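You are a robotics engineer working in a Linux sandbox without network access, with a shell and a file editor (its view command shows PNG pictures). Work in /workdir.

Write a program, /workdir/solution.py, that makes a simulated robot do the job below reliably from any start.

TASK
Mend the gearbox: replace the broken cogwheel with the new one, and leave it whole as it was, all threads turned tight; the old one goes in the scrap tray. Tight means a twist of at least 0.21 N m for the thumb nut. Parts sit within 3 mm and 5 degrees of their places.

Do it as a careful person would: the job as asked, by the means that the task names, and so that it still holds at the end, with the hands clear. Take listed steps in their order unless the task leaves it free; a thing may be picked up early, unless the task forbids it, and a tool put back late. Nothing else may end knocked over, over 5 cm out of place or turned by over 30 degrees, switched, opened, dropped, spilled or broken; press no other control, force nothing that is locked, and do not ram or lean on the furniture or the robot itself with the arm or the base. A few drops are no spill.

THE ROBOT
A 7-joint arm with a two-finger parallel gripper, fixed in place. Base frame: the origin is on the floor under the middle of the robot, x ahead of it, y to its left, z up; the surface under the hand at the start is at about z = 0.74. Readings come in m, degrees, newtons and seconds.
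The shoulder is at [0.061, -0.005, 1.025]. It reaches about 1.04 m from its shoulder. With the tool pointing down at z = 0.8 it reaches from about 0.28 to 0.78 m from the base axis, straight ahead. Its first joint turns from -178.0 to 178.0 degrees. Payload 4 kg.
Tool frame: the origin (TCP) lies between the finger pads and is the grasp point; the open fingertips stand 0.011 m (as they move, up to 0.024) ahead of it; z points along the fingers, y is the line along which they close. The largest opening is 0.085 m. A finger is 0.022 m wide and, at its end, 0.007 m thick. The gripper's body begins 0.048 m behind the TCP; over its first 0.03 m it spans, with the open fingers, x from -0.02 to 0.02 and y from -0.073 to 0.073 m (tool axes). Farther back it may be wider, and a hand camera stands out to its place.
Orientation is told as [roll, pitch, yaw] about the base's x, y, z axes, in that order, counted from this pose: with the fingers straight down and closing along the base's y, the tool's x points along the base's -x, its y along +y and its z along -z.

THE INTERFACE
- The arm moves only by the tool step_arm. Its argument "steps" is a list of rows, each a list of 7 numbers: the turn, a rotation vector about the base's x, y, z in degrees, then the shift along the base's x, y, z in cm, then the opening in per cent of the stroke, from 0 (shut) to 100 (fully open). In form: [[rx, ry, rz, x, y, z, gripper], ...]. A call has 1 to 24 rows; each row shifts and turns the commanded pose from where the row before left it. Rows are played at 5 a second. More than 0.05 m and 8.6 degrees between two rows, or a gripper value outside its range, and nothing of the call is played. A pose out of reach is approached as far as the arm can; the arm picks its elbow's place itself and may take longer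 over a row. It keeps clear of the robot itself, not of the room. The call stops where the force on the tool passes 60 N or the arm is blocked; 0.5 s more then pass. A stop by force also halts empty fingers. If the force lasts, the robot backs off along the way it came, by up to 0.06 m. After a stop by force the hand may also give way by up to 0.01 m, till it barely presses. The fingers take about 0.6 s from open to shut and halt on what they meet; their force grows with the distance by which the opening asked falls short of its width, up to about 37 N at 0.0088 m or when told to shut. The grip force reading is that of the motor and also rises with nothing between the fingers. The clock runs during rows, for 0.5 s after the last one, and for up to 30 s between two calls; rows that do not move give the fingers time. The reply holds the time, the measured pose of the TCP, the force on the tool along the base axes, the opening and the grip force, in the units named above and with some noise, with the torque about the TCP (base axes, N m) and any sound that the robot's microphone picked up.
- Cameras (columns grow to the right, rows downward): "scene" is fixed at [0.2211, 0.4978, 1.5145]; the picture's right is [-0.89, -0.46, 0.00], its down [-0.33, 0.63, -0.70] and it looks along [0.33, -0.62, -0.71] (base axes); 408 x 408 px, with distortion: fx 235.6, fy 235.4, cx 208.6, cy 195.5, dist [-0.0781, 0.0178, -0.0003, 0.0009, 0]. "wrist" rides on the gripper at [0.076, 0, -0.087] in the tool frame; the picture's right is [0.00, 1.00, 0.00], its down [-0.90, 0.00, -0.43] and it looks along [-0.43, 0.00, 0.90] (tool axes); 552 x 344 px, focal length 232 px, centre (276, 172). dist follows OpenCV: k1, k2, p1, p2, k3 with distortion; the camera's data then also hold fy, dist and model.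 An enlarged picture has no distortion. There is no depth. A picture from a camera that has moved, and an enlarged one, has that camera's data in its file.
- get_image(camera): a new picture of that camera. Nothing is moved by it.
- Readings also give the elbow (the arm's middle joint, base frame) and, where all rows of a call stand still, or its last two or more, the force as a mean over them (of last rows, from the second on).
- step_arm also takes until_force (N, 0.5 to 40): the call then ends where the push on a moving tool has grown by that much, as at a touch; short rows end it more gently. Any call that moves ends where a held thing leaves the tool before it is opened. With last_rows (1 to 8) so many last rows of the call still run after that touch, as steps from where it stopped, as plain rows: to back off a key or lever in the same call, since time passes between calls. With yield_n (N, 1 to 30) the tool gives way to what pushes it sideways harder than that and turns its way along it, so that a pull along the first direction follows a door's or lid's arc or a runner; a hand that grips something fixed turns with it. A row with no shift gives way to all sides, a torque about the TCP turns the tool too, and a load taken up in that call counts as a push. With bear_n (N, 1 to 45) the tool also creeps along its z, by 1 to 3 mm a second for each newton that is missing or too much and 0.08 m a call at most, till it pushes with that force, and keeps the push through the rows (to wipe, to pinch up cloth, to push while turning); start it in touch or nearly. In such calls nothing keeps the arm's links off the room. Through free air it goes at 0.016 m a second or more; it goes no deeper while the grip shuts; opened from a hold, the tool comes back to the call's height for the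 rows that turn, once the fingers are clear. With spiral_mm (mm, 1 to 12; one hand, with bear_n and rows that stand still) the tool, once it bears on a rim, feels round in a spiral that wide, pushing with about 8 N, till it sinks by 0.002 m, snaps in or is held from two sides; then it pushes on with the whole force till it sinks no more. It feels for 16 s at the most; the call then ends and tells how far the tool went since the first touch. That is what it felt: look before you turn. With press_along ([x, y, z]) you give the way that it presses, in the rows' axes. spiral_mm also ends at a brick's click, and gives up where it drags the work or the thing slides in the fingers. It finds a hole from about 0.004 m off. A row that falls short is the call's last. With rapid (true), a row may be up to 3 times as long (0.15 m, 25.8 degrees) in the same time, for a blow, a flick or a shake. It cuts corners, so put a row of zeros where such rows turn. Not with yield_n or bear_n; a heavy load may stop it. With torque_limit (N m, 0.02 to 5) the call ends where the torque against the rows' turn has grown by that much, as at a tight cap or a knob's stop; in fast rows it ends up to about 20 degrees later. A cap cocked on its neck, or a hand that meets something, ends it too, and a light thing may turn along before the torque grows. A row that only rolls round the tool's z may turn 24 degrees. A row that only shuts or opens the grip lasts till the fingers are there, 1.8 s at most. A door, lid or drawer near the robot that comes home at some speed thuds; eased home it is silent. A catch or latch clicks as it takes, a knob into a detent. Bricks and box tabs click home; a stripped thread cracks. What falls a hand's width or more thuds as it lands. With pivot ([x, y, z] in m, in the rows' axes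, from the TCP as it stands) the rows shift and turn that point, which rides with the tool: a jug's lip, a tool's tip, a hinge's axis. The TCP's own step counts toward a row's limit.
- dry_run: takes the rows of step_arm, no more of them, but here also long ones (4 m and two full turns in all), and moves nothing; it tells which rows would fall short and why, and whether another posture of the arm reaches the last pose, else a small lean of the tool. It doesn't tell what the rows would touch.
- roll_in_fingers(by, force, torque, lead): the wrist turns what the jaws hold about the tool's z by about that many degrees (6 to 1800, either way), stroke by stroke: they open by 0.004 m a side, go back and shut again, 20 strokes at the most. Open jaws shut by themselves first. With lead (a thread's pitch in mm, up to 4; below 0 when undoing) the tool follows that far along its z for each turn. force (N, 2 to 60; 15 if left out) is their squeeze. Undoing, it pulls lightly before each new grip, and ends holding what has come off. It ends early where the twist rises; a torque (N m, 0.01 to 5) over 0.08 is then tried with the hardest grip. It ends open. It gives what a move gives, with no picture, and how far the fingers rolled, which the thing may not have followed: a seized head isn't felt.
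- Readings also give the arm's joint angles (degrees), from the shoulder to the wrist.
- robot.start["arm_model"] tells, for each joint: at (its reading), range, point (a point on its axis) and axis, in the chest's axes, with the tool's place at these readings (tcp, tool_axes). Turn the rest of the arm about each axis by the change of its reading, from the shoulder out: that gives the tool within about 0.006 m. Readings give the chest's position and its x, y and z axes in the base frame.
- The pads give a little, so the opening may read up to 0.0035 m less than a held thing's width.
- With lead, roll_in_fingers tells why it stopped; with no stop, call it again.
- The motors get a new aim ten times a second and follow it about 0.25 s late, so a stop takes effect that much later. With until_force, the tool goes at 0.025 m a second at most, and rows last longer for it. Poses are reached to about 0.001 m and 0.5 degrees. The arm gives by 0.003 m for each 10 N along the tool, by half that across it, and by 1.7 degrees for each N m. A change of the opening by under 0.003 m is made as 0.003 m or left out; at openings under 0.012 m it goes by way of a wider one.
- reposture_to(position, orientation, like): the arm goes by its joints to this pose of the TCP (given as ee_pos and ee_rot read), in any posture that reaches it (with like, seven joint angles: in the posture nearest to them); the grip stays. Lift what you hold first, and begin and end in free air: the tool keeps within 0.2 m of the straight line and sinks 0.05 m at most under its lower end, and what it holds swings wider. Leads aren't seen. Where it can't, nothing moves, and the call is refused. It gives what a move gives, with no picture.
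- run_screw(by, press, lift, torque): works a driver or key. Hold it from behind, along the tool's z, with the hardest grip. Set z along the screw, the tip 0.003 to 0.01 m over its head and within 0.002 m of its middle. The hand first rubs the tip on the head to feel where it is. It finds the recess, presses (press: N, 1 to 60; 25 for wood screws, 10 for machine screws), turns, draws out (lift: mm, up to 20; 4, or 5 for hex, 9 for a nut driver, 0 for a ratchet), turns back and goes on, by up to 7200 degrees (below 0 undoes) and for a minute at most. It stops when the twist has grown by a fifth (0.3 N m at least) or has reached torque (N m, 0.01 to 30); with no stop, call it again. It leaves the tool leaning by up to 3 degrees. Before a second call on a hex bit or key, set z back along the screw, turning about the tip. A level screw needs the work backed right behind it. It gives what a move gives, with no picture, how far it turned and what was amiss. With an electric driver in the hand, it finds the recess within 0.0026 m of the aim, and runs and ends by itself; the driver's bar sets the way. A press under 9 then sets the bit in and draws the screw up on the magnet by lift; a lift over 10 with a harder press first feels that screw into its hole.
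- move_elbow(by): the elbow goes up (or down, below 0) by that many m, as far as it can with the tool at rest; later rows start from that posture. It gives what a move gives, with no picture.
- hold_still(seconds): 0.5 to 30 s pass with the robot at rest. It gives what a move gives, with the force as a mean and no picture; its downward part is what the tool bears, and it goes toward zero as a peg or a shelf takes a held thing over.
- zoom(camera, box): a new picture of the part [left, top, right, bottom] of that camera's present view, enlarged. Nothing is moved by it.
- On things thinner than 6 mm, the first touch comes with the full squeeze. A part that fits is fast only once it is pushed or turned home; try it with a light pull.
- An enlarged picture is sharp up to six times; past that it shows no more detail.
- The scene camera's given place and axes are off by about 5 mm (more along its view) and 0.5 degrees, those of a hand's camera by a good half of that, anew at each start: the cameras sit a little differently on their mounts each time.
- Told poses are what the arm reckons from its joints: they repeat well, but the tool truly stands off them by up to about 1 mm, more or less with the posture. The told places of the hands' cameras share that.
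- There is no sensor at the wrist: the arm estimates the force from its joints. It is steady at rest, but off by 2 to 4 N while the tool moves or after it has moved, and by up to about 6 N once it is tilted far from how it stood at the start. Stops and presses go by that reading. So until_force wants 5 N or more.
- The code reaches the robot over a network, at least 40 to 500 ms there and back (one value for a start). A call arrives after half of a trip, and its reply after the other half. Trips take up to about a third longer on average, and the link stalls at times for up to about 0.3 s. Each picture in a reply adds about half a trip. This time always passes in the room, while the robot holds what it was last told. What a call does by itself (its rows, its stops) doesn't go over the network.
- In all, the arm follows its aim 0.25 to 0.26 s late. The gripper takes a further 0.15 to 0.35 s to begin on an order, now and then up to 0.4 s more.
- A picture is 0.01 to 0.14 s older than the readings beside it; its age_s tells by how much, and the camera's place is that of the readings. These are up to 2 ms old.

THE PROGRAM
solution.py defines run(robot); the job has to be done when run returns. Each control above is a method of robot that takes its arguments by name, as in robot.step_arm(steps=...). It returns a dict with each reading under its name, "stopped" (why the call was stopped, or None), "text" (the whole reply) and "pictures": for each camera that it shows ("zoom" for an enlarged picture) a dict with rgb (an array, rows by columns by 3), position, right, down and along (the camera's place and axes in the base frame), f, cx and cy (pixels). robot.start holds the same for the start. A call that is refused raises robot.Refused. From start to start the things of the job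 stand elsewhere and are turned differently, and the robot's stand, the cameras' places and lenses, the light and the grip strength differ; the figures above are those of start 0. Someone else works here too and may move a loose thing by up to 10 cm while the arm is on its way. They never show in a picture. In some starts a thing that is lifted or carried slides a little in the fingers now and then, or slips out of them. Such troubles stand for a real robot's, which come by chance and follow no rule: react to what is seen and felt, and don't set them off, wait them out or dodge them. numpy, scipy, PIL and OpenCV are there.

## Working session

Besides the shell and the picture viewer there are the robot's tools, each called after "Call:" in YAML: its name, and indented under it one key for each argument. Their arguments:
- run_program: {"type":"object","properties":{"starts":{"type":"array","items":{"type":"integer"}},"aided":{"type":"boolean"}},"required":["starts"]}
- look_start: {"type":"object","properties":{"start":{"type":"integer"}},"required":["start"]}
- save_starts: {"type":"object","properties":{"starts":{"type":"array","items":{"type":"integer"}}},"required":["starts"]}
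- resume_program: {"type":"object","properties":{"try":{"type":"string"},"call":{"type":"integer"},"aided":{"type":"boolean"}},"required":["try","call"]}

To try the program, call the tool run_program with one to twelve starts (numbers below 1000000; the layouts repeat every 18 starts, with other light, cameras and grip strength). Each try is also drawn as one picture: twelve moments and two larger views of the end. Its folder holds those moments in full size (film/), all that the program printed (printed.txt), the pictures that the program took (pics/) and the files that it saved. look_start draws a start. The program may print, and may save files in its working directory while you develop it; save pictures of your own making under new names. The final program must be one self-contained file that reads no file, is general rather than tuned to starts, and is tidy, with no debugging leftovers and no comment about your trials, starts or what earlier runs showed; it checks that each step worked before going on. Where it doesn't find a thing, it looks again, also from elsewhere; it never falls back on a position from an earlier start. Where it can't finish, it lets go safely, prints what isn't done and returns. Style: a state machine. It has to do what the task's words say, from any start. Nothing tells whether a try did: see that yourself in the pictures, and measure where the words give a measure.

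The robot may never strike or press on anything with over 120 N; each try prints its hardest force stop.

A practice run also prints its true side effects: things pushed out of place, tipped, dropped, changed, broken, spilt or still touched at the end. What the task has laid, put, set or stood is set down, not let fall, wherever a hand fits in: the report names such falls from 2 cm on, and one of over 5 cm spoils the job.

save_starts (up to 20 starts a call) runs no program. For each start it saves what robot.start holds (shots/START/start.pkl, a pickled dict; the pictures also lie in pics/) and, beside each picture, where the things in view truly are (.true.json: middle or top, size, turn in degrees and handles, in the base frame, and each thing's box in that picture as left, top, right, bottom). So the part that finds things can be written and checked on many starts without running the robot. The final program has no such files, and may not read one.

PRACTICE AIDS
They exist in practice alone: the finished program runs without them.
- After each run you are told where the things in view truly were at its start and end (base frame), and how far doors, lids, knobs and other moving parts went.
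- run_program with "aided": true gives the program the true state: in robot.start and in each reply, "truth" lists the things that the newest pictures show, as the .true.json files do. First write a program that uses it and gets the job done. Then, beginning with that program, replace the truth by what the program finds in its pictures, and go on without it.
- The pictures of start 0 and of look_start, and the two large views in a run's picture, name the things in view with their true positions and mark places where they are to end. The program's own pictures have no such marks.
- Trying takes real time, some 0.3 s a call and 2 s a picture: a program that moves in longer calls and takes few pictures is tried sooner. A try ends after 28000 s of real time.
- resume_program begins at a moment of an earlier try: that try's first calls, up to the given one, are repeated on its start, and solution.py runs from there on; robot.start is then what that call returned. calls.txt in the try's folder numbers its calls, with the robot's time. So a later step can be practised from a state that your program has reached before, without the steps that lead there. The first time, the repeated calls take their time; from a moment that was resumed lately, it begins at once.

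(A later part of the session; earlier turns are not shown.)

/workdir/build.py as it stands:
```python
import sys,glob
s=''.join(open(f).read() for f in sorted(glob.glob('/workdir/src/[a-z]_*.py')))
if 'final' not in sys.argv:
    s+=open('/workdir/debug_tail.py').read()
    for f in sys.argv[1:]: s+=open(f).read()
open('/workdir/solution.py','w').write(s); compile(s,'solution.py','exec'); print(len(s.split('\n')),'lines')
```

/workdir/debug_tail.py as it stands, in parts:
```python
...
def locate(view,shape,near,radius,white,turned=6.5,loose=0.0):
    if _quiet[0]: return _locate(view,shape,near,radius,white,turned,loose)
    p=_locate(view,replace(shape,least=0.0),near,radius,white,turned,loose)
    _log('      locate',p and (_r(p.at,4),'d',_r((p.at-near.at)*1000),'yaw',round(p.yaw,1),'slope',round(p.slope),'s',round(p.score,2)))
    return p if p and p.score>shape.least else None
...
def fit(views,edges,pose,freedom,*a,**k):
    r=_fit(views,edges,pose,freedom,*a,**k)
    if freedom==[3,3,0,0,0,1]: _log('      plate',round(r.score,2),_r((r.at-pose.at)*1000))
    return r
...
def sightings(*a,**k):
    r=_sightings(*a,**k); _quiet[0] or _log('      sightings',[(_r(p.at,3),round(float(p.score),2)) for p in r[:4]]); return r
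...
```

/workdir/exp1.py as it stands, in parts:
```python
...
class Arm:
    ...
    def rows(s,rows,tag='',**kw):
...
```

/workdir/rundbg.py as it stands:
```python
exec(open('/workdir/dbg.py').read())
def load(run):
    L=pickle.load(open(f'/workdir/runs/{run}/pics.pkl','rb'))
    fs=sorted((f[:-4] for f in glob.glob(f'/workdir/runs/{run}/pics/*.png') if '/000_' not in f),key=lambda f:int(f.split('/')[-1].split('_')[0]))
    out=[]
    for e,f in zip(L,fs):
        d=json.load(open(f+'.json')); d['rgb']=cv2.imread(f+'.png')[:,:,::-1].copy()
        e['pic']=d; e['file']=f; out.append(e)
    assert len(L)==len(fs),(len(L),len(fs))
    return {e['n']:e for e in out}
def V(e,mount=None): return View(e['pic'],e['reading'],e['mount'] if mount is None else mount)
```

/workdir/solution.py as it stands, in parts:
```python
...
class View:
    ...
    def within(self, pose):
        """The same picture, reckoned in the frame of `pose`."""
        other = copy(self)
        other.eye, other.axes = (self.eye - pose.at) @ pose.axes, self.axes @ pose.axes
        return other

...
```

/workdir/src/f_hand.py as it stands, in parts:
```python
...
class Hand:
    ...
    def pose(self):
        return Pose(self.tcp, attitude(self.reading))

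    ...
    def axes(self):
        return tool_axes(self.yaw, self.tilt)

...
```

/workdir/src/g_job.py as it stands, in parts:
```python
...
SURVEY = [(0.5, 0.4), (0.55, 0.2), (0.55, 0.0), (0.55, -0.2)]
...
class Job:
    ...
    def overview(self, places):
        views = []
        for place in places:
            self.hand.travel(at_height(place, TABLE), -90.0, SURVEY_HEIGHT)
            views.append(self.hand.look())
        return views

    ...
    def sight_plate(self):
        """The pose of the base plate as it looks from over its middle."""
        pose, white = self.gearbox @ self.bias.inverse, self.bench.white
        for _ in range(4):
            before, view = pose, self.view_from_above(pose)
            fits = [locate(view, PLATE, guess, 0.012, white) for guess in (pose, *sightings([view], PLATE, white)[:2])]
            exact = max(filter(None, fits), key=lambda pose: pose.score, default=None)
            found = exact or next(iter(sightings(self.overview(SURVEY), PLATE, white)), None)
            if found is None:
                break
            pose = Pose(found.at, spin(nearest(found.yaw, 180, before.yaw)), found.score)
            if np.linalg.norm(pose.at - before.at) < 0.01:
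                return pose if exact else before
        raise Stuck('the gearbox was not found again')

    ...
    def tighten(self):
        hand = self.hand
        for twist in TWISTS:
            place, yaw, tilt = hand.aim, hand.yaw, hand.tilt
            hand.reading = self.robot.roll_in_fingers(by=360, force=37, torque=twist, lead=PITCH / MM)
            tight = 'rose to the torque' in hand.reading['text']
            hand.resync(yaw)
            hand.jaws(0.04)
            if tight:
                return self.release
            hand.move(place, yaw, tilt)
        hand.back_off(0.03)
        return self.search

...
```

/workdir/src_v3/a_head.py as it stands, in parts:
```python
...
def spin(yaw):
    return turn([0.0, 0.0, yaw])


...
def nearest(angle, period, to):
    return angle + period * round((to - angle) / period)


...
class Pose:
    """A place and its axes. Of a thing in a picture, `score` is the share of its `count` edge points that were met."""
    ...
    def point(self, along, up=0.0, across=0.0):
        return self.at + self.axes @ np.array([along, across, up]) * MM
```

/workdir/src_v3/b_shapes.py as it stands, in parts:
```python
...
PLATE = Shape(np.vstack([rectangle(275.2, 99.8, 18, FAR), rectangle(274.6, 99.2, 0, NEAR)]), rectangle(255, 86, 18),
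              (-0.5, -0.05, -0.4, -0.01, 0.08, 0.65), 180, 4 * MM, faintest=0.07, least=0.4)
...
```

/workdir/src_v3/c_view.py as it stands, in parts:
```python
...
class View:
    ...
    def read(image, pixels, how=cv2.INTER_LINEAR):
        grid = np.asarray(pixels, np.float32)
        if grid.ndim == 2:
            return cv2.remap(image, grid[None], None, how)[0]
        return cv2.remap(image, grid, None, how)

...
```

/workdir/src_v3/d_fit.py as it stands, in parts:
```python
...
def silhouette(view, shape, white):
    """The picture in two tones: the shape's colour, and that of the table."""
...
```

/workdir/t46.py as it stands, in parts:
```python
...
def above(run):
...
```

```bash
cd /workdir && cat > t47.py <<'E'
exec(open('t46.py').read().split("if __name__")[0])
import os
def chroma(v,k=0.5):
    o=copy(v); rgb=cv2.GaussianBlur(v.rgb,(0,0),0.5); o.rgb=(rgb+0.02)/(rgb+0.02).sum(axis=2,keepdims=True)*3*k; o.smooth=cv2.GaussianBlur(o.rgb,(0,0),0.8); o.__dict__.pop('field',None); return o
runs=sorted(os.path.basename(r) for r in glob.glob('runs/034_*'))
res={}
for run in runs:
    G,out=above(run); rows={}
    for e,v in out:
        f=locate(v,PLATE,G,0.012,e['white'])
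        if f is None: continue
        q=(v.eye-G.at)@G.axes*1000
        far=PLATE.edges[PLATE.edges[:,4]!=np.sign(q[1])]
        var=dict(now=f,
          chroma=fit([chroma(v)],PLATE.edges,f,[5,5,0,0,0,3],reaches=(3,2,1.5,1.2)),
          chroma1=fit([chroma(v,1.0)],PLATE.edges,f,[5,5,0,0,0,3],reaches=(3,2,1.5,1.2)),
          far=fit([v],far,f,[5,5,0,0,0,3],reaches=(2,1.5,1.2)),
          farchroma=fit([chroma(v,1.0)],far,f,[5,5,0,0,0,3],reaches=(3,2,1.5,1.2)),
          sil=fit([silhouette(v,PLATE,e['white'])],PLATE.edges,f,[5,5,0,0,0,3],reaches=(3,2,1.5,1.2)))
        for k,p in var.items(): rows.setdefault(k,[]).append(np.r_[[((p.point(u)-G.point(u))@G.axes)[:2]*1000 for u in(-115,115)]].ravel().tolist()+[p.score])
    s=run[-3:]+' n=%d'%len(out)
    for k,r in rows.items():
        r=np.array(r); d=r[1:,:4]-r[0,:4]; m=np.maximum(np.hypot(d[:,0],d[:,1]),np.hypot(d[:,2],d[:,3])); res.setdefault(k,[]).extend(m)
        s+=f' | {k} {m.max():.1f} s{r[:,4].min():.2f}'
    print(s)
for k,m in res.items(): print(k,np.percentile(m,[50,75,90,97,100]).round(2).tolist())
E
python3 t47.py
```

```text
132 n=6 | now 1.5 s0.62 | chroma 0.9 s0.26 | chroma1 0.9 s0.60 | far 0.5 s0.79 | farchroma 0.8 s0.46 | sil 0.7 s0.80
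133 n=6 | now 0.5 s0.79 | chroma 0.7 s0.26 | chroma1 0.6 s0.59 | far 0.5 s0.79 | farchroma 0.6 s0.57 | sil 0.9 s0.75
134 n=7 | now 0.8 s0.60 | chroma 0.7 s0.16 | chroma1 0.7 s0.51 | far 0.9 s0.73 | farchroma 0.7 s0.34 | sil 0.6 s0.77
135 n=6 | now 1.1 s0.79 | chroma 0.7 s0.21 | chroma1 0.8 s0.55 | far 0.8 s0.81 | farchroma 1.0 s0.46 | sil 1.2 s0.79
136 n=8 | now 0.7 s0.79 | chroma 0.7 s0.28 | chroma1 0.7 s0.60 | far 0.7 s0.79 | farchroma 0.5 s0.60 | sil 0.7 s0.74
137 n=6 | now 1.8 s0.76 | chroma 2.2 s0.26 | chroma1 2.2 s0.60 | far 1.7 s0.75 | farchroma 2.2 s0.52 | sil 1.9 s0.83
138 n=9 | now 0.7 s0.83 | chroma 0.9 s0.37 | chroma1 0.8 s0.72 | far 0.7 s0.78 | farchroma 0.8 s0.72 | sil 0.9 s0.71
139 n=8 | now 0.9 s0.81 | chroma 1.0 s0.30 | chroma1 1.0 s0.71 | far 1.0 s0.80 | farchroma 1.1 s0.60 | sil 1.3 s0.83
140 n=6 | now 0.4 s0.70 | chroma 0.9 s0.28 | chroma1 0.8 s0.68 | far 0.6 s0.79 | farchroma 0.9 s0.57 | sil 0.9 s0.68
141 n=7 | now 2.6 s0.79 | chroma 3.4 s0.18 | chroma1 2.8 s0.45 | far 2.5 s0.74 | farchroma 2.7 s0.47 | sil 2.9 s0.79
142 n=8 | now 0.8 s0.66 | chroma 0.5 s0.39 | chroma1 0.5 s0.77 | far 0.6 s0.78 | farchroma 0.5 s0.67 | sil 0.6 s0.65
143 n=9 | now 1.3 s0.57 | chroma 1.5 s0.29 | chroma1 1.5 s0.66 | far 1.8 s0.76 | farchroma 1.6 s0.50 | sil 1.8 s0.71
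now [0.61, 0.93, 1.34, 2.3, 2.6]
chroma [0.51, 0.74, 1.41, 2.5, 3.38]
chroma1 [0.51, 0.76, 1.31, 2.36, 2.79]
far [0.52, 0.77, 1.44, 2.36, 2.55]
farchroma [0.49, 0.84, 1.4, 2.55, 2.68]
sil [0.56, 0.9, 1.38, 2.46, 2.92]
```

```bash
cd /workdir && cat > t48.py <<'E'
exec(open('t47.py').read().split("runs=sorted")[0])
for run in ['034_start132','034_start137','034_start141','034_start142','034_start143']:
    G,out=above(run); print(run)
    for e,v in out:
        f=locate(v,PLATE,G,0.012,e['white'])
        q=(v.eye-G.at)@G.axes*1000
        far=PLATE.edges[PLATE.edges[:,4]!=np.sign(q[1])]
        var=dict(now=f,far=fit([v],far,f,[5,5,0,0,0,3],reaches=(2,1.5,1.2)),chroma1=fit([chroma(v,1.0)],PLATE.edges,f,[5,5,0,0,0,3],reaches=(3,2,1.5,1.2)))
        t=[t for t in e['truth'] if 'plate' in t['name'] or 'gearbox' in t['name']]
        print('  ',e['n'],e['state'],' | '.join(k+' '+str(np.r_[[((p.point(u)-G.point(u))@G.axes)[:2]*1000 for u in(-115,115)]].ravel()[[0,1,3]]) for k,p in var.items()),[(x['name'],x.get('centre'),x.get('yaw')) for x in t])
E
python3 t48.py
```

```text
034_start132
   22 calibrate now [-0.4 -1.6  0.3] | far [-0.3 -0.6 -0.2] | chroma1 [-0.4 -0.1 -0.3] [('gearbox base', [0.555, -0.008, 0.777], -78.0)]
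   122 park now [-0.6 -0.3  0.1] | far [-0.6 -0.4 -0.1] | chroma1 [-1.1  0.2 -0.1] [('gearbox base', [0.555, -0.008, 0.777], -78.0)]
   194 park now [-0.6 -0.7 -0.2] | far [-0.7 -0.5 -0.3] | chroma1 [-0.8 -0.1 -0.4] [('gearbox base', [0.555, -0.008, 0.777], -79.0)]
   417 release now [ 0.1 -0.3 -0.3] | far [ 0.1 -0.8 -0.5] | chroma1 [ 0.4 -0.3 -0.3] [('gearbox base', [0.555, -0.008, 0.777], -79.0)]
   492 release now [-0.2 -0.5 -0.4] | far [-0.3 -0.4 -0.7] | chroma1 [-0.7 -0.3 -0.6] [('gearbox base', [0.555, -0.009, 0.777], -79.0)]
   529 inspect now [-0.0 -0.1 -0.2] | far [-0.1 -0.1 -0.4] | chroma1 [ 0.2  0.6 -0.4] [('gearbox base', [0.555, -0.009, 0.777], -79.0)]
034_start137
   20 calibrate now [0.6 0.0 0.2] | far [ 0.5  0.0 -0.3] | chroma1 [ 0.7 -0.0  0.0] [('gearbox base', [0.631, 0.057, 0.777], -99.0)]
   122 park now [ 1.5 -0.9 -1.0] | far [ 1.6 -0.9 -1.5] | chroma1 [ 2.0 -0.8 -1.4] [('gearbox base', [0.631, 0.057, 0.777], -99.0)]
   200 park now [ 1.8 -0.7 -1.1] | far [ 1.8 -0.8 -1.4] | chroma1 [ 2.5 -0.6 -1.3] [('gearbox base', [0.631, 0.057, 0.777], -99.0)]
   444 release now [ 1.2 -0.4 -0.3] | far [ 1.2 -0.8 -0.5] | chroma1 [ 1.3 -0.4 -0.5] [('gearbox base', [0.631, 0.057, 0.777], -99.0)]
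   522 release now [ 1.2 -0.4 -0.3] | far [ 1.2 -0.7 -0.5] | chroma1 [ 1.3 -0.3 -0.3] [('gearbox base', [0.631, 0.057, 0.777], -99.0)]
   560 inspect now [ 1.0 -0.8 -0.6] | far [ 1.0 -1.0 -0.9] | chroma1 [ 1.2 -0.8 -0.6] [('gearbox base', [0.631, 0.057, 0.777], -99.0)]
034_start141
   19 calibrate now [-0.2  0.0  0.1] | far [-0.2 -0.1  0.6] | chroma1 [ 0.5  0.5 -0.6] [('gearbox base', [0.613, -0.006, 0.777], -18.0)]
   117 park now [-0.2 -1.0  0.1] | far [-0.1 -1.0  0.6] | chroma1 [ 0.6 -0.8 -0.1] [('gearbox base', [0.613, -0.007, 0.777], -18.0)]
   177 search now [-0.6 -1.0 -0.1] | far [-0.6 -1.2  0.6] | chroma1 [ 0.3 -0.7 -0.4] [('gearbox base', [0.612, -0.007, 0.777], -18.0)]
   224 park now [-0.4 -1.2 -0.4] | far [-0.4 -1.4  0.3] | chroma1 [ 0.4 -0.9 -0.4] [('gearbox base', [0.612, -0.007, 0.777], -18.0)]
   460 release now [-0.5 -2.4 -1.2] | far [-0.4 -2.6 -0.4] | chroma1 [ 0.4 -2.2 -1.2] [('gearbox base', [0.612, -0.007, 0.777], -17.0)]
   535 release now [-0.8 -2.5 -1.4] | far [-0.8 -2.6 -0.9] | chroma1 [-0.2 -2.2 -1.4] [('gearbox base', [0.612, -0.008, 0.777], -18.0)]
   572 inspect now [-0.8 -2.4 -1.5] | far [-0.7 -2.6 -0.9] | chroma1 [-0.2 -1.8 -1.6] [('gearbox base', [0.612, -0.008, 0.777], -18.0)]
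034_start142
   22 calibrate now [ 0.3 -0.1  0.3] | far [ 0.3 -0.1 -0.2] | chroma1 [0.3 0.1 0.1] [('gearbox base', [0.628, 0.121, 0.777], -98.0)]
   118 park now [ 0.1 -0.9  0.1] | far [ 0.1 -0.4 -0.5] | chroma1 [ 0.1 -0.2 -0.1] [('gearbox base', [0.628, 0.121, 0.777], -98.0)]
   191 park now [ 0.1 -0.4 -0.1] | far [ 0.2 -0.4 -0.5] | chroma1 [ 0.2 -0.4 -0.2] [('gearbox base', [0.628, 0.121, 0.777], -98.0)]
   205 search now [ 0.3 -0.3 -0.1] | far [ 0.3 -0.3 -0.5] | chroma1 [ 0.2 -0.0 -0.3] [('gearbox base', [0.628, 0.121, 0.777], -98.0)]
   313 search now [-0.0 -0.7 -0.1] | far [-0.1 -0.5 -0.6] | chroma1 [-0.0 -0.3  0.0] [('gearbox base', [0.628, 0.121, 0.777], -98.0)]
   478 release now [ 0.4 -0.3 -0.5] | far [ 0.4 -0.2 -0.7] | chroma1 [ 0.4 -0.3 -0.3] [('gearbox base', [0.628, 0.121, 0.777], -98.0)]
   552 release now [ 0.5 -0.0 -0.1] | far [ 0.5 -0.0 -0.3] | chroma1 [ 0.4  0.2 -0.1] [('gearbox base', [0.628, 0.121, 0.777], -98.0)]
   590 inspect now [ 0.4 -0.3 -0.3] | far [ 0.4 -0.4 -0.5] | chroma1 [ 0.4 -0.3 -0.3] [('gearbox base', [0.628, 0.121, 0.777], -98.0)]
034_start143
   19 calibrate now [-0.4 -0.0 -0.3] | far [-0.3 -0.1 -0.4] | chroma1 [-0.1 -0.0 -0.1] [('gearbox base', [0.684, 0.028, 0.777], -75.0)]
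   114 park now [-0.2 -1.3 -0.1] | far [-0.3 -0.6 -0.5] | chroma1 [-0.3  0.2 -0.4] [('gearbox base', [0.684, 0.028, 0.777], -75.0)]
   173 search now [-0.7 -0.3 -0.2] | far [-0.7 -0.5 -0.5] | chroma1 [-0.6  0.2 -0.2] [('gearbox base', [0.684, 0.028, 0.777], -75.0)]
   212 search now [-0.1 -0.7 -0.7] | far [-0.1 -0.7 -0.7] | chroma1 [-0.2  0.1 -0.3] [('gearbox base', [0.684, 0.028, 0.777], -75.0)]
   258 park now [-0.3 -1.1 -0.6] | far [-0.4 -0.7 -0.7] | chroma1 [-0.4 -0.0 -0.3] [('gearbox base', [0.684, 0.028, 0.777], -75.0)]
   433 search now [-0.6 -0.4 -0.2] | far [-0.6 -0.4 -0.3] | chroma1 [-0.4  0.2 -0.1] [('gearbox base', [0.684, 0.028, 0.777], -75.0)]
   523 release now [-0.3 -1.3 -0.4] | far [-0.3 -1.8 -0.6] | chroma1 [-0.1 -1.5 -0.3] [('gearbox base', [0.683, 0.028, 0.777], -75.0)]
   596 release now [-0.3 -1.1  0.3] | far [-0.3 -1.6  0.1] | chroma1 [-0.3 -1.0  0.5] [('gearbox base', [0.683, 0.028, 0.777], -75.0)]
   634 inspect now [-0.6 -1.0  0.6] | far [-0.6 -1.6  0.4] | chroma1 [-0.4 -1.2  0.6] [('gearbox base', [0.683, 0.028, 0.777], -75.0)]
```

```bash
cd /workdir && cat > t49.py <<'E'
exec(open('t47.py').read().split("runs=sorted")[0])
runs=sorted(os.path.basename(r) for r in glob.glob('runs/034_*')+glob.glob('runs/031_*'))
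for run in runs:
    G,out=above(run); A=[];B=[]
    for e,view in out:
        white=e['white']
        fits = [locate(view, PLATE, guess, 0.012, white) for guess in (G, *sightings([view], PLATE, white)[:2])]
        ex = max(filter(None, fits), key=lambda pose: pose.score, default=None)
        if ex is None: continue
        far = PLATE.edges[PLATE.edges[:, 4] * ((view.eye - ex.at) @ ex.axes[:, 1]) <= 0]
        e2=fit([view], far, ex, [5,5,0,0,0,3], reaches=(3,2,1.2))
        for L,p in ((A,ex),(B,e2)):
            p=Pose(p.at,spin(nearest(p.yaw,180,G.yaw))); L.append(np.r_[[((p.point(u)-G.point(u))@G.axes)[:2]*1000 for u in(-115,115)]].ravel()[[0,1,3]])
    if len(A)<2: continue
    print(run,'old',' '.join(str(a-A[0]) for a in A[1:]).replace('  ',' ')); print(run,'new',' '.join(str(a-B[0]) for a in B[1:]).replace('  ',' '))
E
python3 t49.py
```

```text
031_start147 old [ 0.2 -0.2 0.1] [-0.1 -0.1 0.4] [0.3 0.2 0.2] [ 0.0 -0.5 0.0] [ 0.3 -0.4 0.1]
031_start147 new [ 0.0 -0.4 -0.3] [-0.2 0.1 -0.2] [ 0.2 -0.4 0.2] [-0.1 -0.3 -0.5] [ 0.2 -0.2 -0.2]
031_start165 old [-0.3 0.4 -0.2] [ 0.1 0.6 -0.1] [-0.2 -0.5 0.2] [-0.1 0.9 0.1] [-0.3 1.3 0.2] [0.0 1.3 0.1]
031_start165 new [-0.3 0.1 -0.4] [ 0.0 0.4 -0.9] [-0.2 -0.0 -0.3] [-0.1 0.8 -0.4] [-0.2 1.3 -0.1] [-0.2 1.4 -0.7]
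034_start132 old [-0.2 1.3 -0.2] [-0.2 1.2 -0.5] [ 0.4 1.3 -0.6] [ 0.2 1.1 -0.7] [ 0.4 1.4 -0.4]
034_start132 new [-0.3 0.2 0.3] [-0.3 0.1 0.1] [ 0.4 -0.1 -0.1] [ 0.1 0.2 -0.3] [ 0.3 0.4 -0.0]
034_start133 old [0.4 0.2 0.2] [0.5 0.2 0.2] [0.2 0.4 0.2] [0.4 0.2 0.2] [ 0.3 -0.1 0.2]
034_start133 new [ 0.4 -0.1 0.2] [ 0.5 -0.1 0.2] [0.2 0.2 0.2] [ 0.4 -0.2 0.2] [ 0.3 -0.1 0.2]
034_start134 old [-0.2 -0.8 -0.5] [-0.7 -0.6 -0.4] [-0.0 -0.3 -0.4] [-0.7 0.1 -0.3] [-0.6 -0.4 -0.4] [-0.4 -0.2 -0.6]
034_start134 new [-0.3 -0.5 -0.1] [-0.7 -0.6 -0.1] [-0.0 -0.4 -0.1] [-0.8 -0.1 0.0] [-0.6 -0.3 -0.1] [-0.4 -0.1 -0.3]
034_start135 old [-0.4 0.3 0.3] [-0.2 0.5 0.1] [-0.3 0.6 0.0] [-0.0 1.0 0.1] [-0.1 0.5 -0.1]
034_start135 new [-0.3 0.1 0.4] [-0.2 0.2 0.2] [-0.3 0.6 -0.1] [-0.0 0.7 0.3] [-0.1 0.5 -0.1]
034_start136 old [-0.3 -0.1 -0.1] [ 0.0 -0.1 0.5] [-0.2 -0.3 0.4] [-0.1 -0.3 0.5] [-0.3 -0.2 0.6] [-0.3 -0.1 0.1] [-0.1 -0.3 0.4]
034_start136 new [-0.3 -0.1 -0.0] [0.0 0.1 0.5] [-0.2 0.2 0.4] [-0.1 0.1 0.7] [-0.2 0.0 0.6] [-0.2 0.1 0.4] [-0.1 0.0 0.3]
034_start137 old [ 0.8 -0.9 -1.2] [ 1.1 -0.7 -1.3] [ 0.6 -0.4 -0.5] [ 0.5 -0.4 -0.4] [ 0.3 -0.7 -0.8]
034_start137 new [ 1.2 -0.9 -1.1] [ 1.3 -0.9 -1.0] [ 0.7 -0.8 -0.3] [ 0.7 -0.7 -0.2] [ 0.5 -1.0 -0.6]
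034_start138 old [-0.1 -0.3 -0.1] [-0.0 -0.0 0.3] [-0.1 -0.4 0.5] [-0.0 -0.2 0.4] [-0.2 -0.1 0.1] [-0.2 0.0 0.0] [ 0.2 0.0 -0.1] [0.5 0.5 0.1]
034_start138 new [-0.2 0.1 -0.1] [-0.1 -0.0 0.4] [-0.2 0.1 0.3] [-0.1 -0.0 0.3] [-0.3 0.1 0.1] [-0.2 0.2 0.0] [0.2 0.1 0.0] [0.5 0.5 0.3]
034_start139 old [-0.3 -0.2 0.0] [-0.2 -0.3 0.3] [-0.1 -0.0 0.2] [-0.4 -0.2 -0.0] [-0.4 -0.6 -0.1] [-0.5 -0.8 -0.8] [-0.6 -0.3 -0.7]
034_start139 new [-0.3 -0.5 -0.2] [-0.1 -0.1 0.2] [-0.1 -0.2 -0.2] [-0.3 -0.5 -0.3] [-0.4 -0.6 -0.3] [-0.5 -0.9 -0.8] [-0.6 -0.4 -0.7]
034_start140 old [ 0.1 -0.3 0.0] [ 0.2 -0.2 0.2] [0.1 0.4 0.2] [ 0.2 0.4 -0.2] [ 0.2 0.3 -0.4]
034_start140 new [0.1 0.2 0.0] [0.1 0.0 0.1] [0.0 0.7 0.2] [ 0.1 0.6 -0.3] [ 0.1 0.5 -0.1]
034_start141 old [-0.1 -1.0 -0.0] [-0.5 -1.1 -0.2] [-0.2 -1.3 -0.5] [-0.3 -2.4 -1.3] [-0.6 -2.5 -1.5] [-0.6 -2.5 -1.7]
034_start141 new [ 0.0 -1.1 0.2] [-0.4 -1.2 0.1] [-0.3 -1.3 -0.2] [-0.3 -2.6 -0.9] [-0.6 -2.6 -1.4] [-0.6 -2.6 -1.4]
034_start142 old [-0.2 -0.8 -0.2] [-0.1 -0.3 -0.3] [ 0.0 -1.1 -0.1] [-0.3 -0.6 -0.4] [ 0.1 -0.2 -0.7] [ 0.2 0.1 -0.4] [ 0.1 -0.2 -0.5]
034_start142 new [-0.2 -0.3 -0.3] [-0.2 -0.4 -0.3] [-0.0 -0.3 -0.2] [-0.4 -0.5 -0.4] [ 0.1 -0.2 -0.5] [ 0.2 0.0 -0.1] [ 0.0 -0.3 -0.4]
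034_start143 old [ 0.2 -1.7 0.2] [-0.3 -0.7 0.2] [ 0.3 -1.1 -0.4] [ 0.0 -1.5 -0.2] [-0.3 -0.7 0.0] [ 0.1 -1.8 -0.0] [ 0.0 -1.5 0.7] [-0.3 -1.4 0.9]
034_start143 new [ 0.1 -0.4 -0.1] [-0.3 -0.4 -0.1] [ 0.2 -0.6 -0.4] [ 0.0 -0.5 -0.3] [-0.2 -0.2 0.1] [ 0.1 -1.7 -0.2] [ 0.0 -1.5 0.6] [-0.2 -1.5 0.8]
```

```bash
cd /workdir && cp -r src src_v4 && python3 - <<'E'
p='src/g_job.py'; s=open(p).read()
old="""            exact = max(filter(None, fits), key=lambda pose: pose.score, default=None)
            found = exact or next(iter(sightings(self.overview(SURVEY), PLATE, white)), None)
"""
new="""            exact = max(filter(None, fits), key=lambda pose: pose.score, default=None)
            if exact:
                unshaded = PLATE.edges[:, 4] * view.within(exact).eye[1] <= 0    # a shadow shows along the near side
                exact = fit([view], PLATE.edges[unshaded], exact, [5, 5, 0, 0, 0, 3], reaches=(3, 2, 1.2))
            found = exact or next(iter(sightings(self.overview(SURVEY), PLATE, white)), None)
"""
assert old in s; s=s.replace(old,new); open(p,'w').write(s)
E
python3 build.py final; python3 -m pyflakes solution.py 2>&1 | head; awk 'length>120' solution.py; python3 - <<'E'
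import re,ast
s=open('/workdir/solution.py').read(); t=ast.parse(s)
names=set()
for n in ast.walk(t):
    if isinstance(n,(ast.FunctionDef,ast.ClassDef)): names.add(n.name)
for n in t.body:
    if isinstance(n,ast.Assign):
        for x in ast.walk(n.targets[0]):
            if isinstance(x,ast.Name): names.add(x.id)
    if isinstance(n,(ast.Import,ast.ImportFrom)):
        for a in n.names: names.add(a.asname or a.name)
print([n for n in names if len(re.findall(r'\b'+n+r'\b',s))<2])
E
ls runs/034_start142; grep -n "roll_in" runs/034_start142/calls.txt; grep -n "roll_in" runs/034_start142/log.txt | cut -c1-400; cat runs/034_start142/printed.txt; cat verify.py
```

```text
1617 lines
python3.13: No module named pyflakes
['__matmul__', '__post_init__']
calls.txt
film
film.png
log.txt
pics
pics.pkl
printed.txt
solution.py
472:472 908.7 s roll_in_fingers
545:545 1072.1 s roll_in_fingers
609:    #472 roll_in_fingers 908.7 [0.6449, 0.2354, 0.833] e [0.4, 0.1, -0.5] [0.0, 0.2, -165.9] F [1.0, 0.0, 1.0] w 0.0407 0.1 j [15.0, 60.0, -0.0] ['fingers rolled: 2.0', 'strokes: 2', 'stopped: the twist at the wrist rose to the torque asked for']
697:    #545 roll_in_fingers 1072.1 [0.6103, 0.0075, 0.8328] e [-0.5, 0.0, -0.7] [0.1, -0.1, 173.0] F [-0.0, 1.0, 1.0] w 0.0407 0.1 j [15.0, 81.0, 2.0] ['fingers rolled: 2.0', 'strokes: 2', 'stopped: the twist at the wrist rose to the torque asked for']
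The gearbox is mended.
import pickle,sys,numpy as np,re
for run in sys.argv[1:]:
    P=pickle.load(open(run+'/pics.pkl','rb')); e=P[-1]; tr=e['truth']
    if not tr: print(run,'no truth'); continue
    g=[t for t in tr if t['name']=='gearbox base'][0]; a=np.radians(g['yaw']); R=np.array([[np.cos(a),-np.sin(a)],[np.sin(a),np.cos(a)]])
    s=''
    for t in tr:
        if t['name'] in('cogwheel','output gear','bearing bar','thumb nut','hand wheel'):
            q=(np.array(t['centre'][:2])-g['centre'][:2])@R*1000; s+=f" {t['name'].split()[-1]}({q[0]:.0f},{q[1]:.0f},{t['foot_top_z'][0]*1000-740:.0f},t{t['tilt']})"
    L=open(run+'/log.txt').read(); print(run[5:],e['state'],s,'tight',L.count('rose to the torque') or len(re.findall('stopped: the twist',L)))
```

```bash
cd /workdir && python3 - <<'E'
p='src/g_job.py'; s=open(p).read()
old="""            if tight:
                return self.release
"""
new="""            if tight:
                print(f'A thumb nut is turned tight, to {twist} N m.')
                return self.release
"""
assert old in s; s=s.replace(old,new); open(p,'w').write(s)
E
python3 build.py final; awk 'length>120' solution.py; grep -n "truth\|open(\|pickle" solution.py
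```

```text
1618 lines
```

Call:
run_program:
  starts: [200,201,202,203,204,205,206,207,208,209,210,211]
  aided: false

```text
start 200: the program ran to its end; ended at 1216 s after 679 calls; force stops 0; side effects: none; picture: runs/035_start200/film.png
truly, at the start (base frame, m): gearbox base middle [0.678, -0.038, 0.777], turned -85.0 degrees; pinion gear middle [0.674, 0.014, 0.789], turned -85.0 degrees; cogwheel middle [0.59, 0.225, 0.758], turned 108.0 degrees; output gear middle [0.684, -0.099, 0.782], turned -85.0 degrees; bearing bar middle [0.678, -0.038, 0.801], turned -85.0 degrees; thumb nut middle [0.668, 0.077, 0.813], turned -85.0 degrees; thumb nut middle [0.688, -0.152, 0.813], turned -85.0 degrees; hand wheel middle [0.674, 0.014, 0.818], turned -85.0 degrees; broken cogwheel middle [0.679, -0.046, 0.777], turned -85.0 degrees; scrap tray top [0.758, -0.32, 0.744], turned -90.0 degrees; yellow plug middle [0.615, -0.48, 0.747], turned -90.0 degrees
truly, at the end (base frame, m): gearbox base middle [0.678, -0.037, 0.777], turned -85.0 degrees; pinion gear middle [0.674, 0.015, 0.789], turned -82.0 degrees; cogwheel middle [0.679, -0.045, 0.777], turned 104.0 degrees; output gear middle [0.683, -0.098, 0.782], turned -77.0 degrees; bearing bar middle [0.678, -0.037, 0.801], turned -85.0 degrees; thumb nut middle [0.668, 0.078, 0.813], turned -73.0 degrees; thumb nut middle [0.688, -0.151, 0.813], turned -151.0 degrees; hand wheel middle [0.674, 0.015, 0.818], turned -85.0 degrees; broken cogwheel middle [0.756, -0.319, 0.762], turned -24.0 degrees; scrap tray top [0.758, -0.32, 0.744], turned -90.0 degrees
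A thumb nut is turned tight, to 0.3 N m.
A thumb nut is turned tight, to 0.3 N m.
The gearbox is mended.

start 201: the program ran to its end; ended at 1238 s after 571 calls; force stops 0; side effects: none; picture: runs/035_start201/film.png
truly, at the start (base frame, m): gearbox base middle [0.704, 0.166, 0.777], turned -107.0 degrees; pinion gear middle [0.72, 0.216, 0.789], turned -107.0 degrees; cogwheel middle [0.531, 0.411, 0.758], turned 87.0 degrees; output gear middle [0.686, 0.107, 0.782], turned -107.0 degrees; bearing bar middle [0.704, 0.166, 0.801], turned -107.0 degrees; thumb nut middle [0.738, 0.276, 0.813], turned -107.0 degrees; thumb nut middle [0.67, 0.056, 0.813], turned -107.0 degrees; hand wheel middle [0.72, 0.216, 0.818], turned -107.0 degrees; broken cogwheel middle [0.702, 0.158, 0.777], turned -107.0 degrees; scrap tray top [0.708, -0.17, 0.744], turned -90.0 degrees; yellow plug middle [0.565, -0.33, 0.747], turned -90.0 degrees; red plug middle [0.564, -0.38, 0.747], turned -90.0 degrees; scrap tray middle [0.708, -0.17, 0.755], turned -90.0 degrees
truly, at the end (base frame, m): gearbox base middle [0.704, 0.166, 0.777], turned -107.0 degrees; pinion gear middle [0.719, 0.215, 0.789], turned -109.0 degrees; cogwheel middle [0.702, 0.158, 0.777], turned 97.0 degrees; output gear middle [0.686, 0.107, 0.782], turned -107.0 degrees; bearing bar middle [0.704, 0.166, 0.801], turned -107.0 degrees; thumb nut middle [0.738, 0.276, 0.813], turned -24.0 degrees; thumb nut middle [0.67, 0.056, 0.813], turned -76.0 degrees; hand wheel middle [0.719, 0.215, 0.818], turned -107.0 degrees; broken cogwheel middle [0.71, -0.171, 0.762], turned 165.0 degrees; scrap tray top [0.708, -0.17, 0.744], turned -90.0 degrees; scrap tray middle [0.708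, -0.17, 0.755], turned -90.0 degrees; yellow plug middle [0.565, -0.33, 0.747], turned -90.0 degrees
A thumb nut is turned tight, to 0.3 N m.
A thumb nut is turned tight, to 0.3 N m.
The gearbox is mended.

start 202: the program ran to its end; ended at 1136 s after 608 calls; force stops 0; side effects: none; picture: runs/035_start202/film.png
truly, at the start (base frame, m): gearbox base middle [0.631, -0.059, 0.777], turned -125.0 degrees; pinion gear middle [0.661, -0.016, 0.789], turned -125.0 degrees; cogwheel middle [0.614, 0.322, 0.758], turned -2.0 degrees; output gear middle [0.596, -0.109, 0.782], turned -125.0 degrees; bearing bar middle [0.631, -0.059, 0.801], turned -125.0 degrees; thumb nut middle [0.697, 0.036, 0.813], turned -125.0 degrees; thumb nut middle [0.566, -0.153, 0.813], turned -125.0 degrees; hand wheel middle [0.661, -0.016, 0.818], turned -125.0 degrees; broken cogwheel middle [0.626, -0.066, 0.777], turned -125.0 degrees; scrap tray top [0.758, -0.32, 0.744], turned -90.0 degrees
truly, at the end (base frame, m): gearbox base middle [0.631, -0.059, 0.777], turned -125.0 degrees; pinion gear middle [0.66, -0.016, 0.789], turned -124.0 degrees; cogwheel middle [0.626, -0.066, 0.777], turned -2.0 degrees; output gear middle [0.596, -0.11, 0.782], turned -120.0 degrees; bearing bar middle [0.63, -0.059, 0.801], turned -125.0 degrees; thumb nut middle [0.696, 0.036, 0.813], turned -58.0 degrees; thumb nut middle [0.565, -0.154, 0.813], turned -27.0 degrees; hand wheel middle [0.66, -0.016, 0.818], turned -125.0 degrees; broken cogwheel middle [0.757, -0.32, 0.762], turned 155.0 degrees; scrap tray top [0.758, -0.32, 0.744], turned -90.0 degrees
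A thumb nut is turned tight, to 0.3 N m.
A thumb nut is turned tight, to 0.3 N m.
The gearbox is mended.

start 203: the program ran to its end; ended at 1263 s after 670 calls; force stops 0; side effects: none; picture: runs/035_start203/film.png
truly, at the start (base frame, m): gearbox base middle [0.58, -0.206, 0.777], turned -73.0 degrees; pinion gear middle [0.565, -0.157, 0.789], turned -73.0 degrees; cogwheel middle [0.668, 0.106, 0.758], turned 173.0 degrees; output gear middle [0.598, -0.265, 0.782], turned -73.0 degrees; bearing bar middle [0.58, -0.206, 0.801], turned -73.0 degrees; thumb nut middle [0.546, -0.097, 0.813], turned -73.0 degrees; thumb nut middle [0.614, -0.316, 0.813], turned -73.0 degrees; hand wheel middle [0.565, -0.157, 0.818], turned -73.0 degrees; broken cogwheel middle [0.582, -0.214, 0.777], turned -73.0 degrees; scrap tray top [0.758, -0.32, 0.744], turned -90.0 degrees
truly, at the end (base frame, m): gearbox base middle [0.58, -0.206, 0.777], turned -73.0 degrees; pinion gear middle [0.564, -0.156, 0.789], turned -70.0 degrees; cogwheel middle [0.582, -0.214, 0.777], turned 174.0 degrees; output gear middle [0.597, -0.265, 0.782], turned -69.0 degrees; bearing bar middle [0.579, -0.206, 0.801], turned -73.0 degrees; thumb nut middle [0.546, -0.096, 0.813], turned -123.0 degrees; thumb nut middle [0.613, -0.316, 0.813], turned -29.0 degrees; hand wheel middle [0.564, -0.156, 0.818], turned -75.0 degrees; broken cogwheel middle [0.756, -0.319, 0.762], turned -25.0 degrees; scrap tray top [0.758, -0.32, 0.744], turned -90.0 degrees; leaflet middle [0.939, 0.062, 0.873], turned -74.0 degrees
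A thumb nut is turned tight, to 0.3 N m.
A thumb nut is turned tight, to 0.3 N m.
The gearbox is mended.

start 204: the program ran to its end; ended at 950 s after 536 calls; force stops 0; side effects: none; picture: runs/035_start204/film.png
truly, at the start (base frame, m): gearbox base middle [0.555, -0.008, 0.777], turned -78.0 degrees; pinion gear middle [0.545, 0.043, 0.789], turned -78.0 degrees; cogwheel middle [0.716, 0.167, 0.758], turned 18.0 degrees; output gear middle [0.568, -0.068, 0.782], turned -78.0 degrees; bearing bar middle [0.555, -0.008, 0.801], turned -78.0 degrees; thumb nut middle [0.532, 0.104, 0.813], turned -78.0 degrees; thumb nut middle [0.578, -0.121, 0.813], turned -78.0 degrees; hand wheel middle [0.545, 0.043, 0.818], turned -78.0 degrees; broken cogwheel middle [0.557, -0.017, 0.777], turned -78.0 degrees; scrap tray top [0.708, -0.27, 0.744], turned -90.0 degrees; scrap tray middle [0.708, -0.27, 0.755], turned -90.0 degrees
truly, at the end (base frame, m): gearbox base middle [0.555, -0.008, 0.777], turned -78.0 degrees; pinion gear middle [0.544, 0.042, 0.789], turned -77.0 degrees; cogwheel middle [0.557, -0.017, 0.777], turned 22.0 degrees; output gear middle [0.567, -0.068, 0.782], turned -78.0 degrees; bearing bar middle [0.555, -0.009, 0.801], turned -78.0 degrees; thumb nut middle [0.531, 0.104, 0.813], turned -71.0 degrees; thumb nut middle [0.578, -0.121, 0.813], turned -160.0 degrees; hand wheel middle [0.544, 0.042, 0.818], turned -78.0 degrees; broken cogwheel middle [0.708, -0.271, 0.762], turned -23.0 degrees; scrap tray top [0.708, -0.27, 0.744], turned -90.0 degrees; scrap tray middle [0.708, -0.27, 0.755], turned -90.0 degrees
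A thumb nut is turned tight, to 0.3 N m.
A thumb nut is turned tight, to 0.3 N m.
The gearbox is mended.

start 205: the program ran to its end; ended at 877 s after 536 calls; force stops 0; side effects: none; picture: runs/035_start205/film.png
truly, at the start (base frame, m): gearbox base middle [0.582, 0.103, 0.777], turned -130.0 degrees; pinion gear middle [0.616, 0.143, 0.789], turned -130.0 degrees; cogwheel middle [0.623, 0.338, 0.758], turned 66.0 degrees; output gear middle [0.543, 0.056, 0.782], turned -130.0 degrees; bearing bar middle [0.582, 0.103, 0.801], turned -130.0 degrees; thumb nut middle [0.656, 0.191, 0.813], turned -130.0 degrees; thumb nut middle [0.508, 0.015, 0.813], turned -130.0 degrees; hand wheel middle [0.616, 0.143, 0.818], turned -130.0 degrees; broken cogwheel middle [0.577, 0.096, 0.777], turned -130.0 degrees; scrap tray top [0.658, -0.17, 0.744], turned -90.0 degrees
truly, at the end (base frame, m): gearbox base middle [0.582, 0.102, 0.777], turned -130.0 degrees; pinion gear middle [0.615, 0.142, 0.789], turned -130.0 degrees; cogwheel middle [0.577, 0.096, 0.777], turned 73.0 degrees; output gear middle [0.543, 0.056, 0.782], turned -130.0 degrees; bearing bar middle [0.582, 0.103, 0.801], turned -130.0 degrees; thumb nut middle [0.656, 0.191, 0.813], turned -24.0 degrees; thumb nut middle [0.508, 0.014, 0.813], turned -77.0 degrees; hand wheel middle [0.615, 0.142, 0.818], turned -130.0 degrees; broken cogwheel middle [0.659, -0.169, 0.762], turned 164.0 degrees; scrap tray top [0.658, -0.17, 0.744], turned -90.0 degrees; scrap tray middle [0.658, -0.17, 0.755], turned -90.0 degrees; leaflet middle [0.834, 0.155, 0.873], turned -93.0 degrees
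A thumb nut is turned tight, to 0.3 N m.
A thumb nut is turned tight, to 0.3 N m.
The gearbox is mended.

start 206: the program ran to its end; ended at 1147 s after 584 calls; force stops 0; side effects: none; picture: runs/035_start206/film.png
truly, at the start (base frame, m): gearbox base middle [0.686, -0.003, 0.777], turned -72.0 degrees; pinion gear middle [0.67, 0.047, 0.789], turned -72.0 degrees; cogwheel middle [0.561, 0.253, 0.758], turned 123.0 degrees; output gear middle [0.705, -0.061, 0.782], turned -72.0 degrees; bearing bar middle [0.686, -0.003, 0.801], turned -72.0 degrees; thumb nut middle [0.651, 0.107, 0.813], turned -72.0 degrees; hand wheel middle [0.67, 0.047, 0.818], turned -72.0 degrees; broken cogwheel middle [0.689, -0.011, 0.777], turned -72.0 degrees; scrap tray top [0.758, -0.27, 0.744], turned -90.0 degrees
truly, at the end (base frame, m): gearbox base middle [0.687, -0.003, 0.777], turned -72.0 degrees; pinion gear middle [0.671, 0.047, 0.789], turned -74.0 degrees; cogwheel middle [0.69, -0.011, 0.777], turned 132.0 degrees; output gear middle [0.706, -0.061, 0.782], turned -72.0 degrees; bearing bar middle [0.687, -0.003, 0.801], turned -72.0 degrees; thumb nut middle [0.651, 0.107, 0.813], turned -89.0 degrees; thumb nut middle [0.722, -0.112, 0.813], turned -151.0 degrees; hand wheel middle [0.671, 0.047, 0.818], turned -73.0 degrees; broken cogwheel middle [0.758, -0.269, 0.762], turned -21.0 degrees; scrap tray top [0.758, -0.27, 0.744], turned -90.0 degrees
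A thumb nut is turned tight, to 0.3 N m.
A thumb nut is turned tight, to 0.3 N m.
The gearbox is mended.

start 207: the program ran to its end; ended at 1053 s after 527 calls; force stops 0; side effects: none; picture: runs/035_start207/film.png
truly, at the start (base frame, m): gearbox base middle [0.62, 0.039, 0.777], turned -53.0 degrees; pinion gear middle [0.588, 0.08, 0.789], turned -53.0 degrees; cogwheel middle [0.568, 0.319, 0.758], turned 117.0 degrees; output gear middle [0.657, -0.01, 0.782], turned -53.0 degrees; bearing bar middle [0.62, 0.039, 0.801], turned -53.0 degrees; thumb nut middle [0.55, 0.13, 0.813], turned -53.0 degrees; thumb nut middle [0.69, -0.053, 0.813], turned -53.0 degrees; hand wheel middle [0.588, 0.08, 0.818], turned -53.0 degrees; broken cogwheel middle [0.625, 0.032, 0.777], turned -53.0 degrees; scrap tray top [0.658, -0.22, 0.744], turned -90.0 degrees; scrap tray middle [0.658, -0.22, 0.755], turned -90.0 degrees; yellow plug middle [0.516, -0.38, 0.747], turned -90.0 degrees; leaflet middle [0.905, 0.066, 0.873], turned -79.0 degrees; red plug middle [0.514, -0.43, 0.747], turned -90.0 degrees
truly, at the end (base frame, m): gearbox base middle [0.619, 0.039, 0.777], turned -53.0 degrees; pinion gear middle [0.588, 0.081, 0.789], turned -55.0 degrees; cogwheel middle [0.625, 0.033, 0.777], turned 118.0 degrees; output gear middle [0.657, -0.01, 0.782], turned -48.0 degrees; bearing bar middle [0.62, 0.039, 0.801], turned -53.0 degrees; thumb nut middle [0.55, 0.13, 0.813], turned -94.0 degrees; thumb nut middle [0.689, -0.052, 0.813], turned -158.0 degrees; hand wheel middle [0.588, 0.081, 0.818], turned -53.0 degrees; broken cogwheel middle [0.659, -0.22, 0.762], turned -20.0 degrees; scrap tray top [0.658, -0.22, 0.744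], turned -90.0 degrees; scrap tray middle [0.658, -0.22, 0.755], turned -90.0 degrees; leaflet middle [0.905, 0.066, 0.873], turned -79.0 degrees
A thumb nut is turned tight, to 0.3 N m.
A thumb nut is turned tight, to 0.3 N m.
The gearbox is mended.

start 208: the program ran to its end; ended at 927 s after 536 calls; force stops 0; side effects: none; picture: runs/035_start208/film.png
truly, at the start (base frame, m): gearbox base middle [0.588, 0.158, 0.777], turned -163.0 degrees; pinion gear middle [0.638, 0.172, 0.789], turned -163.0 degrees; cogwheel middle [0.562, 0.493, 0.758], turned -42.0 degrees; output gear middle [0.529, 0.14, 0.782], turned -163.0 degrees; bearing bar middle [0.588, 0.158, 0.801], turned -163.0 degrees; thumb nut middle [0.477, 0.125, 0.813], turned -163.0 degrees; hand wheel middle [0.638, 0.172, 0.818], turned -163.0 degrees; broken cogwheel middle [0.58, 0.155, 0.777], turned -163.0 degrees; scrap tray top [0.658, -0.12, 0.744], turned -90.0 degrees; scrap tray middle [0.658, -0.12, 0.755], turned -90.0 degrees
truly, at the end (base frame, m): gearbox base middle [0.588, 0.158, 0.777], turned -163.0 degrees; pinion gear middle [0.637, 0.173, 0.789], turned -165.0 degrees; cogwheel middle [0.58, 0.155, 0.777], turned -38.0 degrees; output gear middle [0.529, 0.141, 0.782], turned -163.0 degrees; bearing bar middle [0.588, 0.158, 0.801], turned -163.0 degrees; thumb nut middle [0.478, 0.125, 0.813], turned -20.0 degrees; hand wheel middle [0.637, 0.173, 0.818], turned -163.0 degrees; broken cogwheel middle [0.66, -0.12, 0.762], turned 168.0 degrees; scrap tray top [0.658, -0.12, 0.744], turned -90.0 degrees; scrap tray middle [0.658, -0.12, 0.755], turned -90.0 degrees; yellow plug middle [0.515, -0.28, 0.747], turned -90.0 degrees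; leaflet middle [0.915, 0.129, 0.873], turned -89.0 degrees; red plug middle [0.514, -0.33, 0.747], turned -90.0 degrees
A thumb nut is turned tight, to 0.3 N m.
A thumb nut is turned tight, to 0.3 N m.
The gearbox is mended.

start 209: the program ran to its end; ended at 997 s after 572 calls; force stops 0; side effects: none; picture: runs/035_start209/film.png
truly, at the start (base frame, m): gearbox base middle [0.631, 0.058, 0.777], turned -99.0 degrees; pinion gear middle [0.639, 0.109, 0.789], turned -99.0 degrees; cogwheel middle [0.695, 0.377, 0.758], turned 66.0 degrees; output gear middle [0.622, -0.003, 0.782], turned -99.0 degrees; bearing bar middle [0.631, 0.058, 0.801], turned -99.0 degrees; thumb nut middle [0.648, 0.171, 0.813], turned -99.0 degrees; thumb nut middle [0.613, -0.056, 0.813], turned -99.0 degrees; hand wheel middle [0.639, 0.109, 0.818], turned -99.0 degrees; broken cogwheel middle [0.63, 0.049, 0.777], turned -99.0 degrees; scrap tray top [0.708, -0.22, 0.744], turned -90.0 degrees; yellow plug middle [0.566, -0.38, 0.747], turned -90.0 degrees; red plug middle [0.564, -0.43, 0.747], turned -90.0 degrees
truly, at the end (base frame, m): gearbox base middle [0.631, 0.057, 0.777], turned -99.0 degrees; pinion gear middle [0.639, 0.109, 0.789], turned -99.0 degrees; cogwheel middle [0.63, 0.049, 0.777], turned 81.0 degrees; output gear middle [0.622, -0.003, 0.782], turned -99.0 degrees; bearing bar middle [0.631, 0.057, 0.801], turned -99.0 degrees; thumb nut middle [0.648, 0.171, 0.813], turned -37.0 degrees; thumb nut middle [0.613, -0.056, 0.813], turned 172.0 degrees; hand wheel middle [0.639, 0.109, 0.818], turned -99.0 degrees; broken cogwheel middle [0.71, -0.221, 0.762], turned 162.0 degrees; scrap tray top [0.708, -0.22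, 0.744], turned -90.0 degrees; scrap tray middle [0.708, -0.22, 0.755], turned -90.0 degrees; leaflet middle [0.933, 0.003, 0.873], turned -104.0 degrees
A thumb nut is turned tight, to 0.3 N m.
A thumb nut is turned tight, to 0.3 N m.
The gearbox is mended.

start 210: the program ran to its end; ended at 1021 s after 531 calls; force stops 0; side effects: none; picture: runs/035_start210/film.png
truly, at the start (base frame, m): gearbox base middle [0.564, 0.073, 0.777], turned -151.0 degrees; pinion gear middle [0.609, 0.099, 0.789], turned -151.0 degrees; cogwheel middle [0.642, 0.422, 0.758], turned 5.0 degrees; output gear middle [0.511, 0.043, 0.782], turned -151.0 degrees; bearing bar middle [0.564, 0.073, 0.801], turned -151.0 degrees; thumb nut middle [0.664, 0.13, 0.813], turned -151.0 degrees; thumb nut middle [0.464, 0.017, 0.813], turned -151.0 degrees; hand wheel middle [0.609, 0.099, 0.818], turned -151.0 degrees; broken cogwheel middle [0.557, 0.069, 0.777], turned -151.0 degrees; scrap tray top [0.658, -0.17, 0.744], turned -90.0 degrees
truly, at the end (base frame, m): gearbox base middle [0.563, 0.073, 0.777], turned -151.0 degrees; pinion gear middle [0.608, 0.098, 0.789], turned -150.0 degrees; cogwheel middle [0.556, 0.069, 0.777], turned 6.0 degrees; output gear middle [0.51, 0.043, 0.782], turned -151.0 degrees; bearing bar middle [0.563, 0.073, 0.801], turned -151.0 degrees; thumb nut middle [0.663, 0.13, 0.813], turned -29.0 degrees; thumb nut middle [0.463, 0.016, 0.813], turned -65.0 degrees; hand wheel middle [0.608, 0.098, 0.818], turned -151.0 degrees; broken cogwheel middle [0.658, -0.17, 0.762], turned 165.0 degrees; scrap tray top [0.658, -0.17, 0.744], turned -90.0 degrees; scrap tray middle [0.658, -0.17, 0.755], turned -90.0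 degrees; leaflet middle [0.849, 0.119, 0.873], turned -91.0 degrees
A thumb nut is turned tight, to 0.3 N m.
A thumb nut is turned tight, to 0.3 N m.
The gearbox is mended.

start 211: the program ran to its end; ended at 1003 s after 597 calls; force stops 0; side effects: none; picture: runs/035_start211/film.png
truly, at the start (base frame, m): gearbox base middle [0.551, 0.127, 0.777], turned -51.0 degrees; pinion gear middle [0.518, 0.168, 0.789], turned -51.0 degrees; cogwheel middle [0.582, 0.391, 0.758], turned 99.0 degrees; output gear middle [0.59, 0.08, 0.782], turned -51.0 degrees; bearing bar middle [0.551, 0.127, 0.801], turned -51.0 degrees; thumb nut middle [0.478, 0.217, 0.813], turned -51.0 degrees; thumb nut middle [0.624, 0.038, 0.813], turned -51.0 degrees; hand wheel middle [0.518, 0.168, 0.818], turned -51.0 degrees; broken cogwheel middle [0.556, 0.121, 0.777], turned -51.0 degrees; scrap tray top [0.658, -0.22, 0.744], turned -90.0 degrees
truly, at the end (base frame, m): gearbox base middle [0.551, 0.128, 0.777], turned -51.0 degrees; pinion gear middle [0.518, 0.168, 0.789], turned -61.0 degrees; cogwheel middle [0.556, 0.122, 0.777], turned 101.0 degrees; output gear middle [0.59, 0.08, 0.782], turned -51.0 degrees; bearing bar middle [0.551, 0.128, 0.801], turned -51.0 degrees; thumb nut middle [0.478, 0.217, 0.813], turned -69.0 degrees; thumb nut middle [0.624, 0.039, 0.813], turned -143.0 degrees; hand wheel middle [0.518, 0.168, 0.818], turned -51.0 degrees; broken cogwheel middle [0.659, -0.219, 0.762], turned -20.0 degrees; scrap tray top [0.658, -0.22, 0.744], turned -90.0 degrees; scrap tray middle [0.658, -0.22, 0.755], turned -90.0 degrees; leaflet middle [0.914, -0.008, 0.873], turned -81.0 degrees
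A thumb nut is turned tight, to 0.3 N m.
A thumb nut is turned tight, to 0.3 N m.
The gearbox is mended.
```

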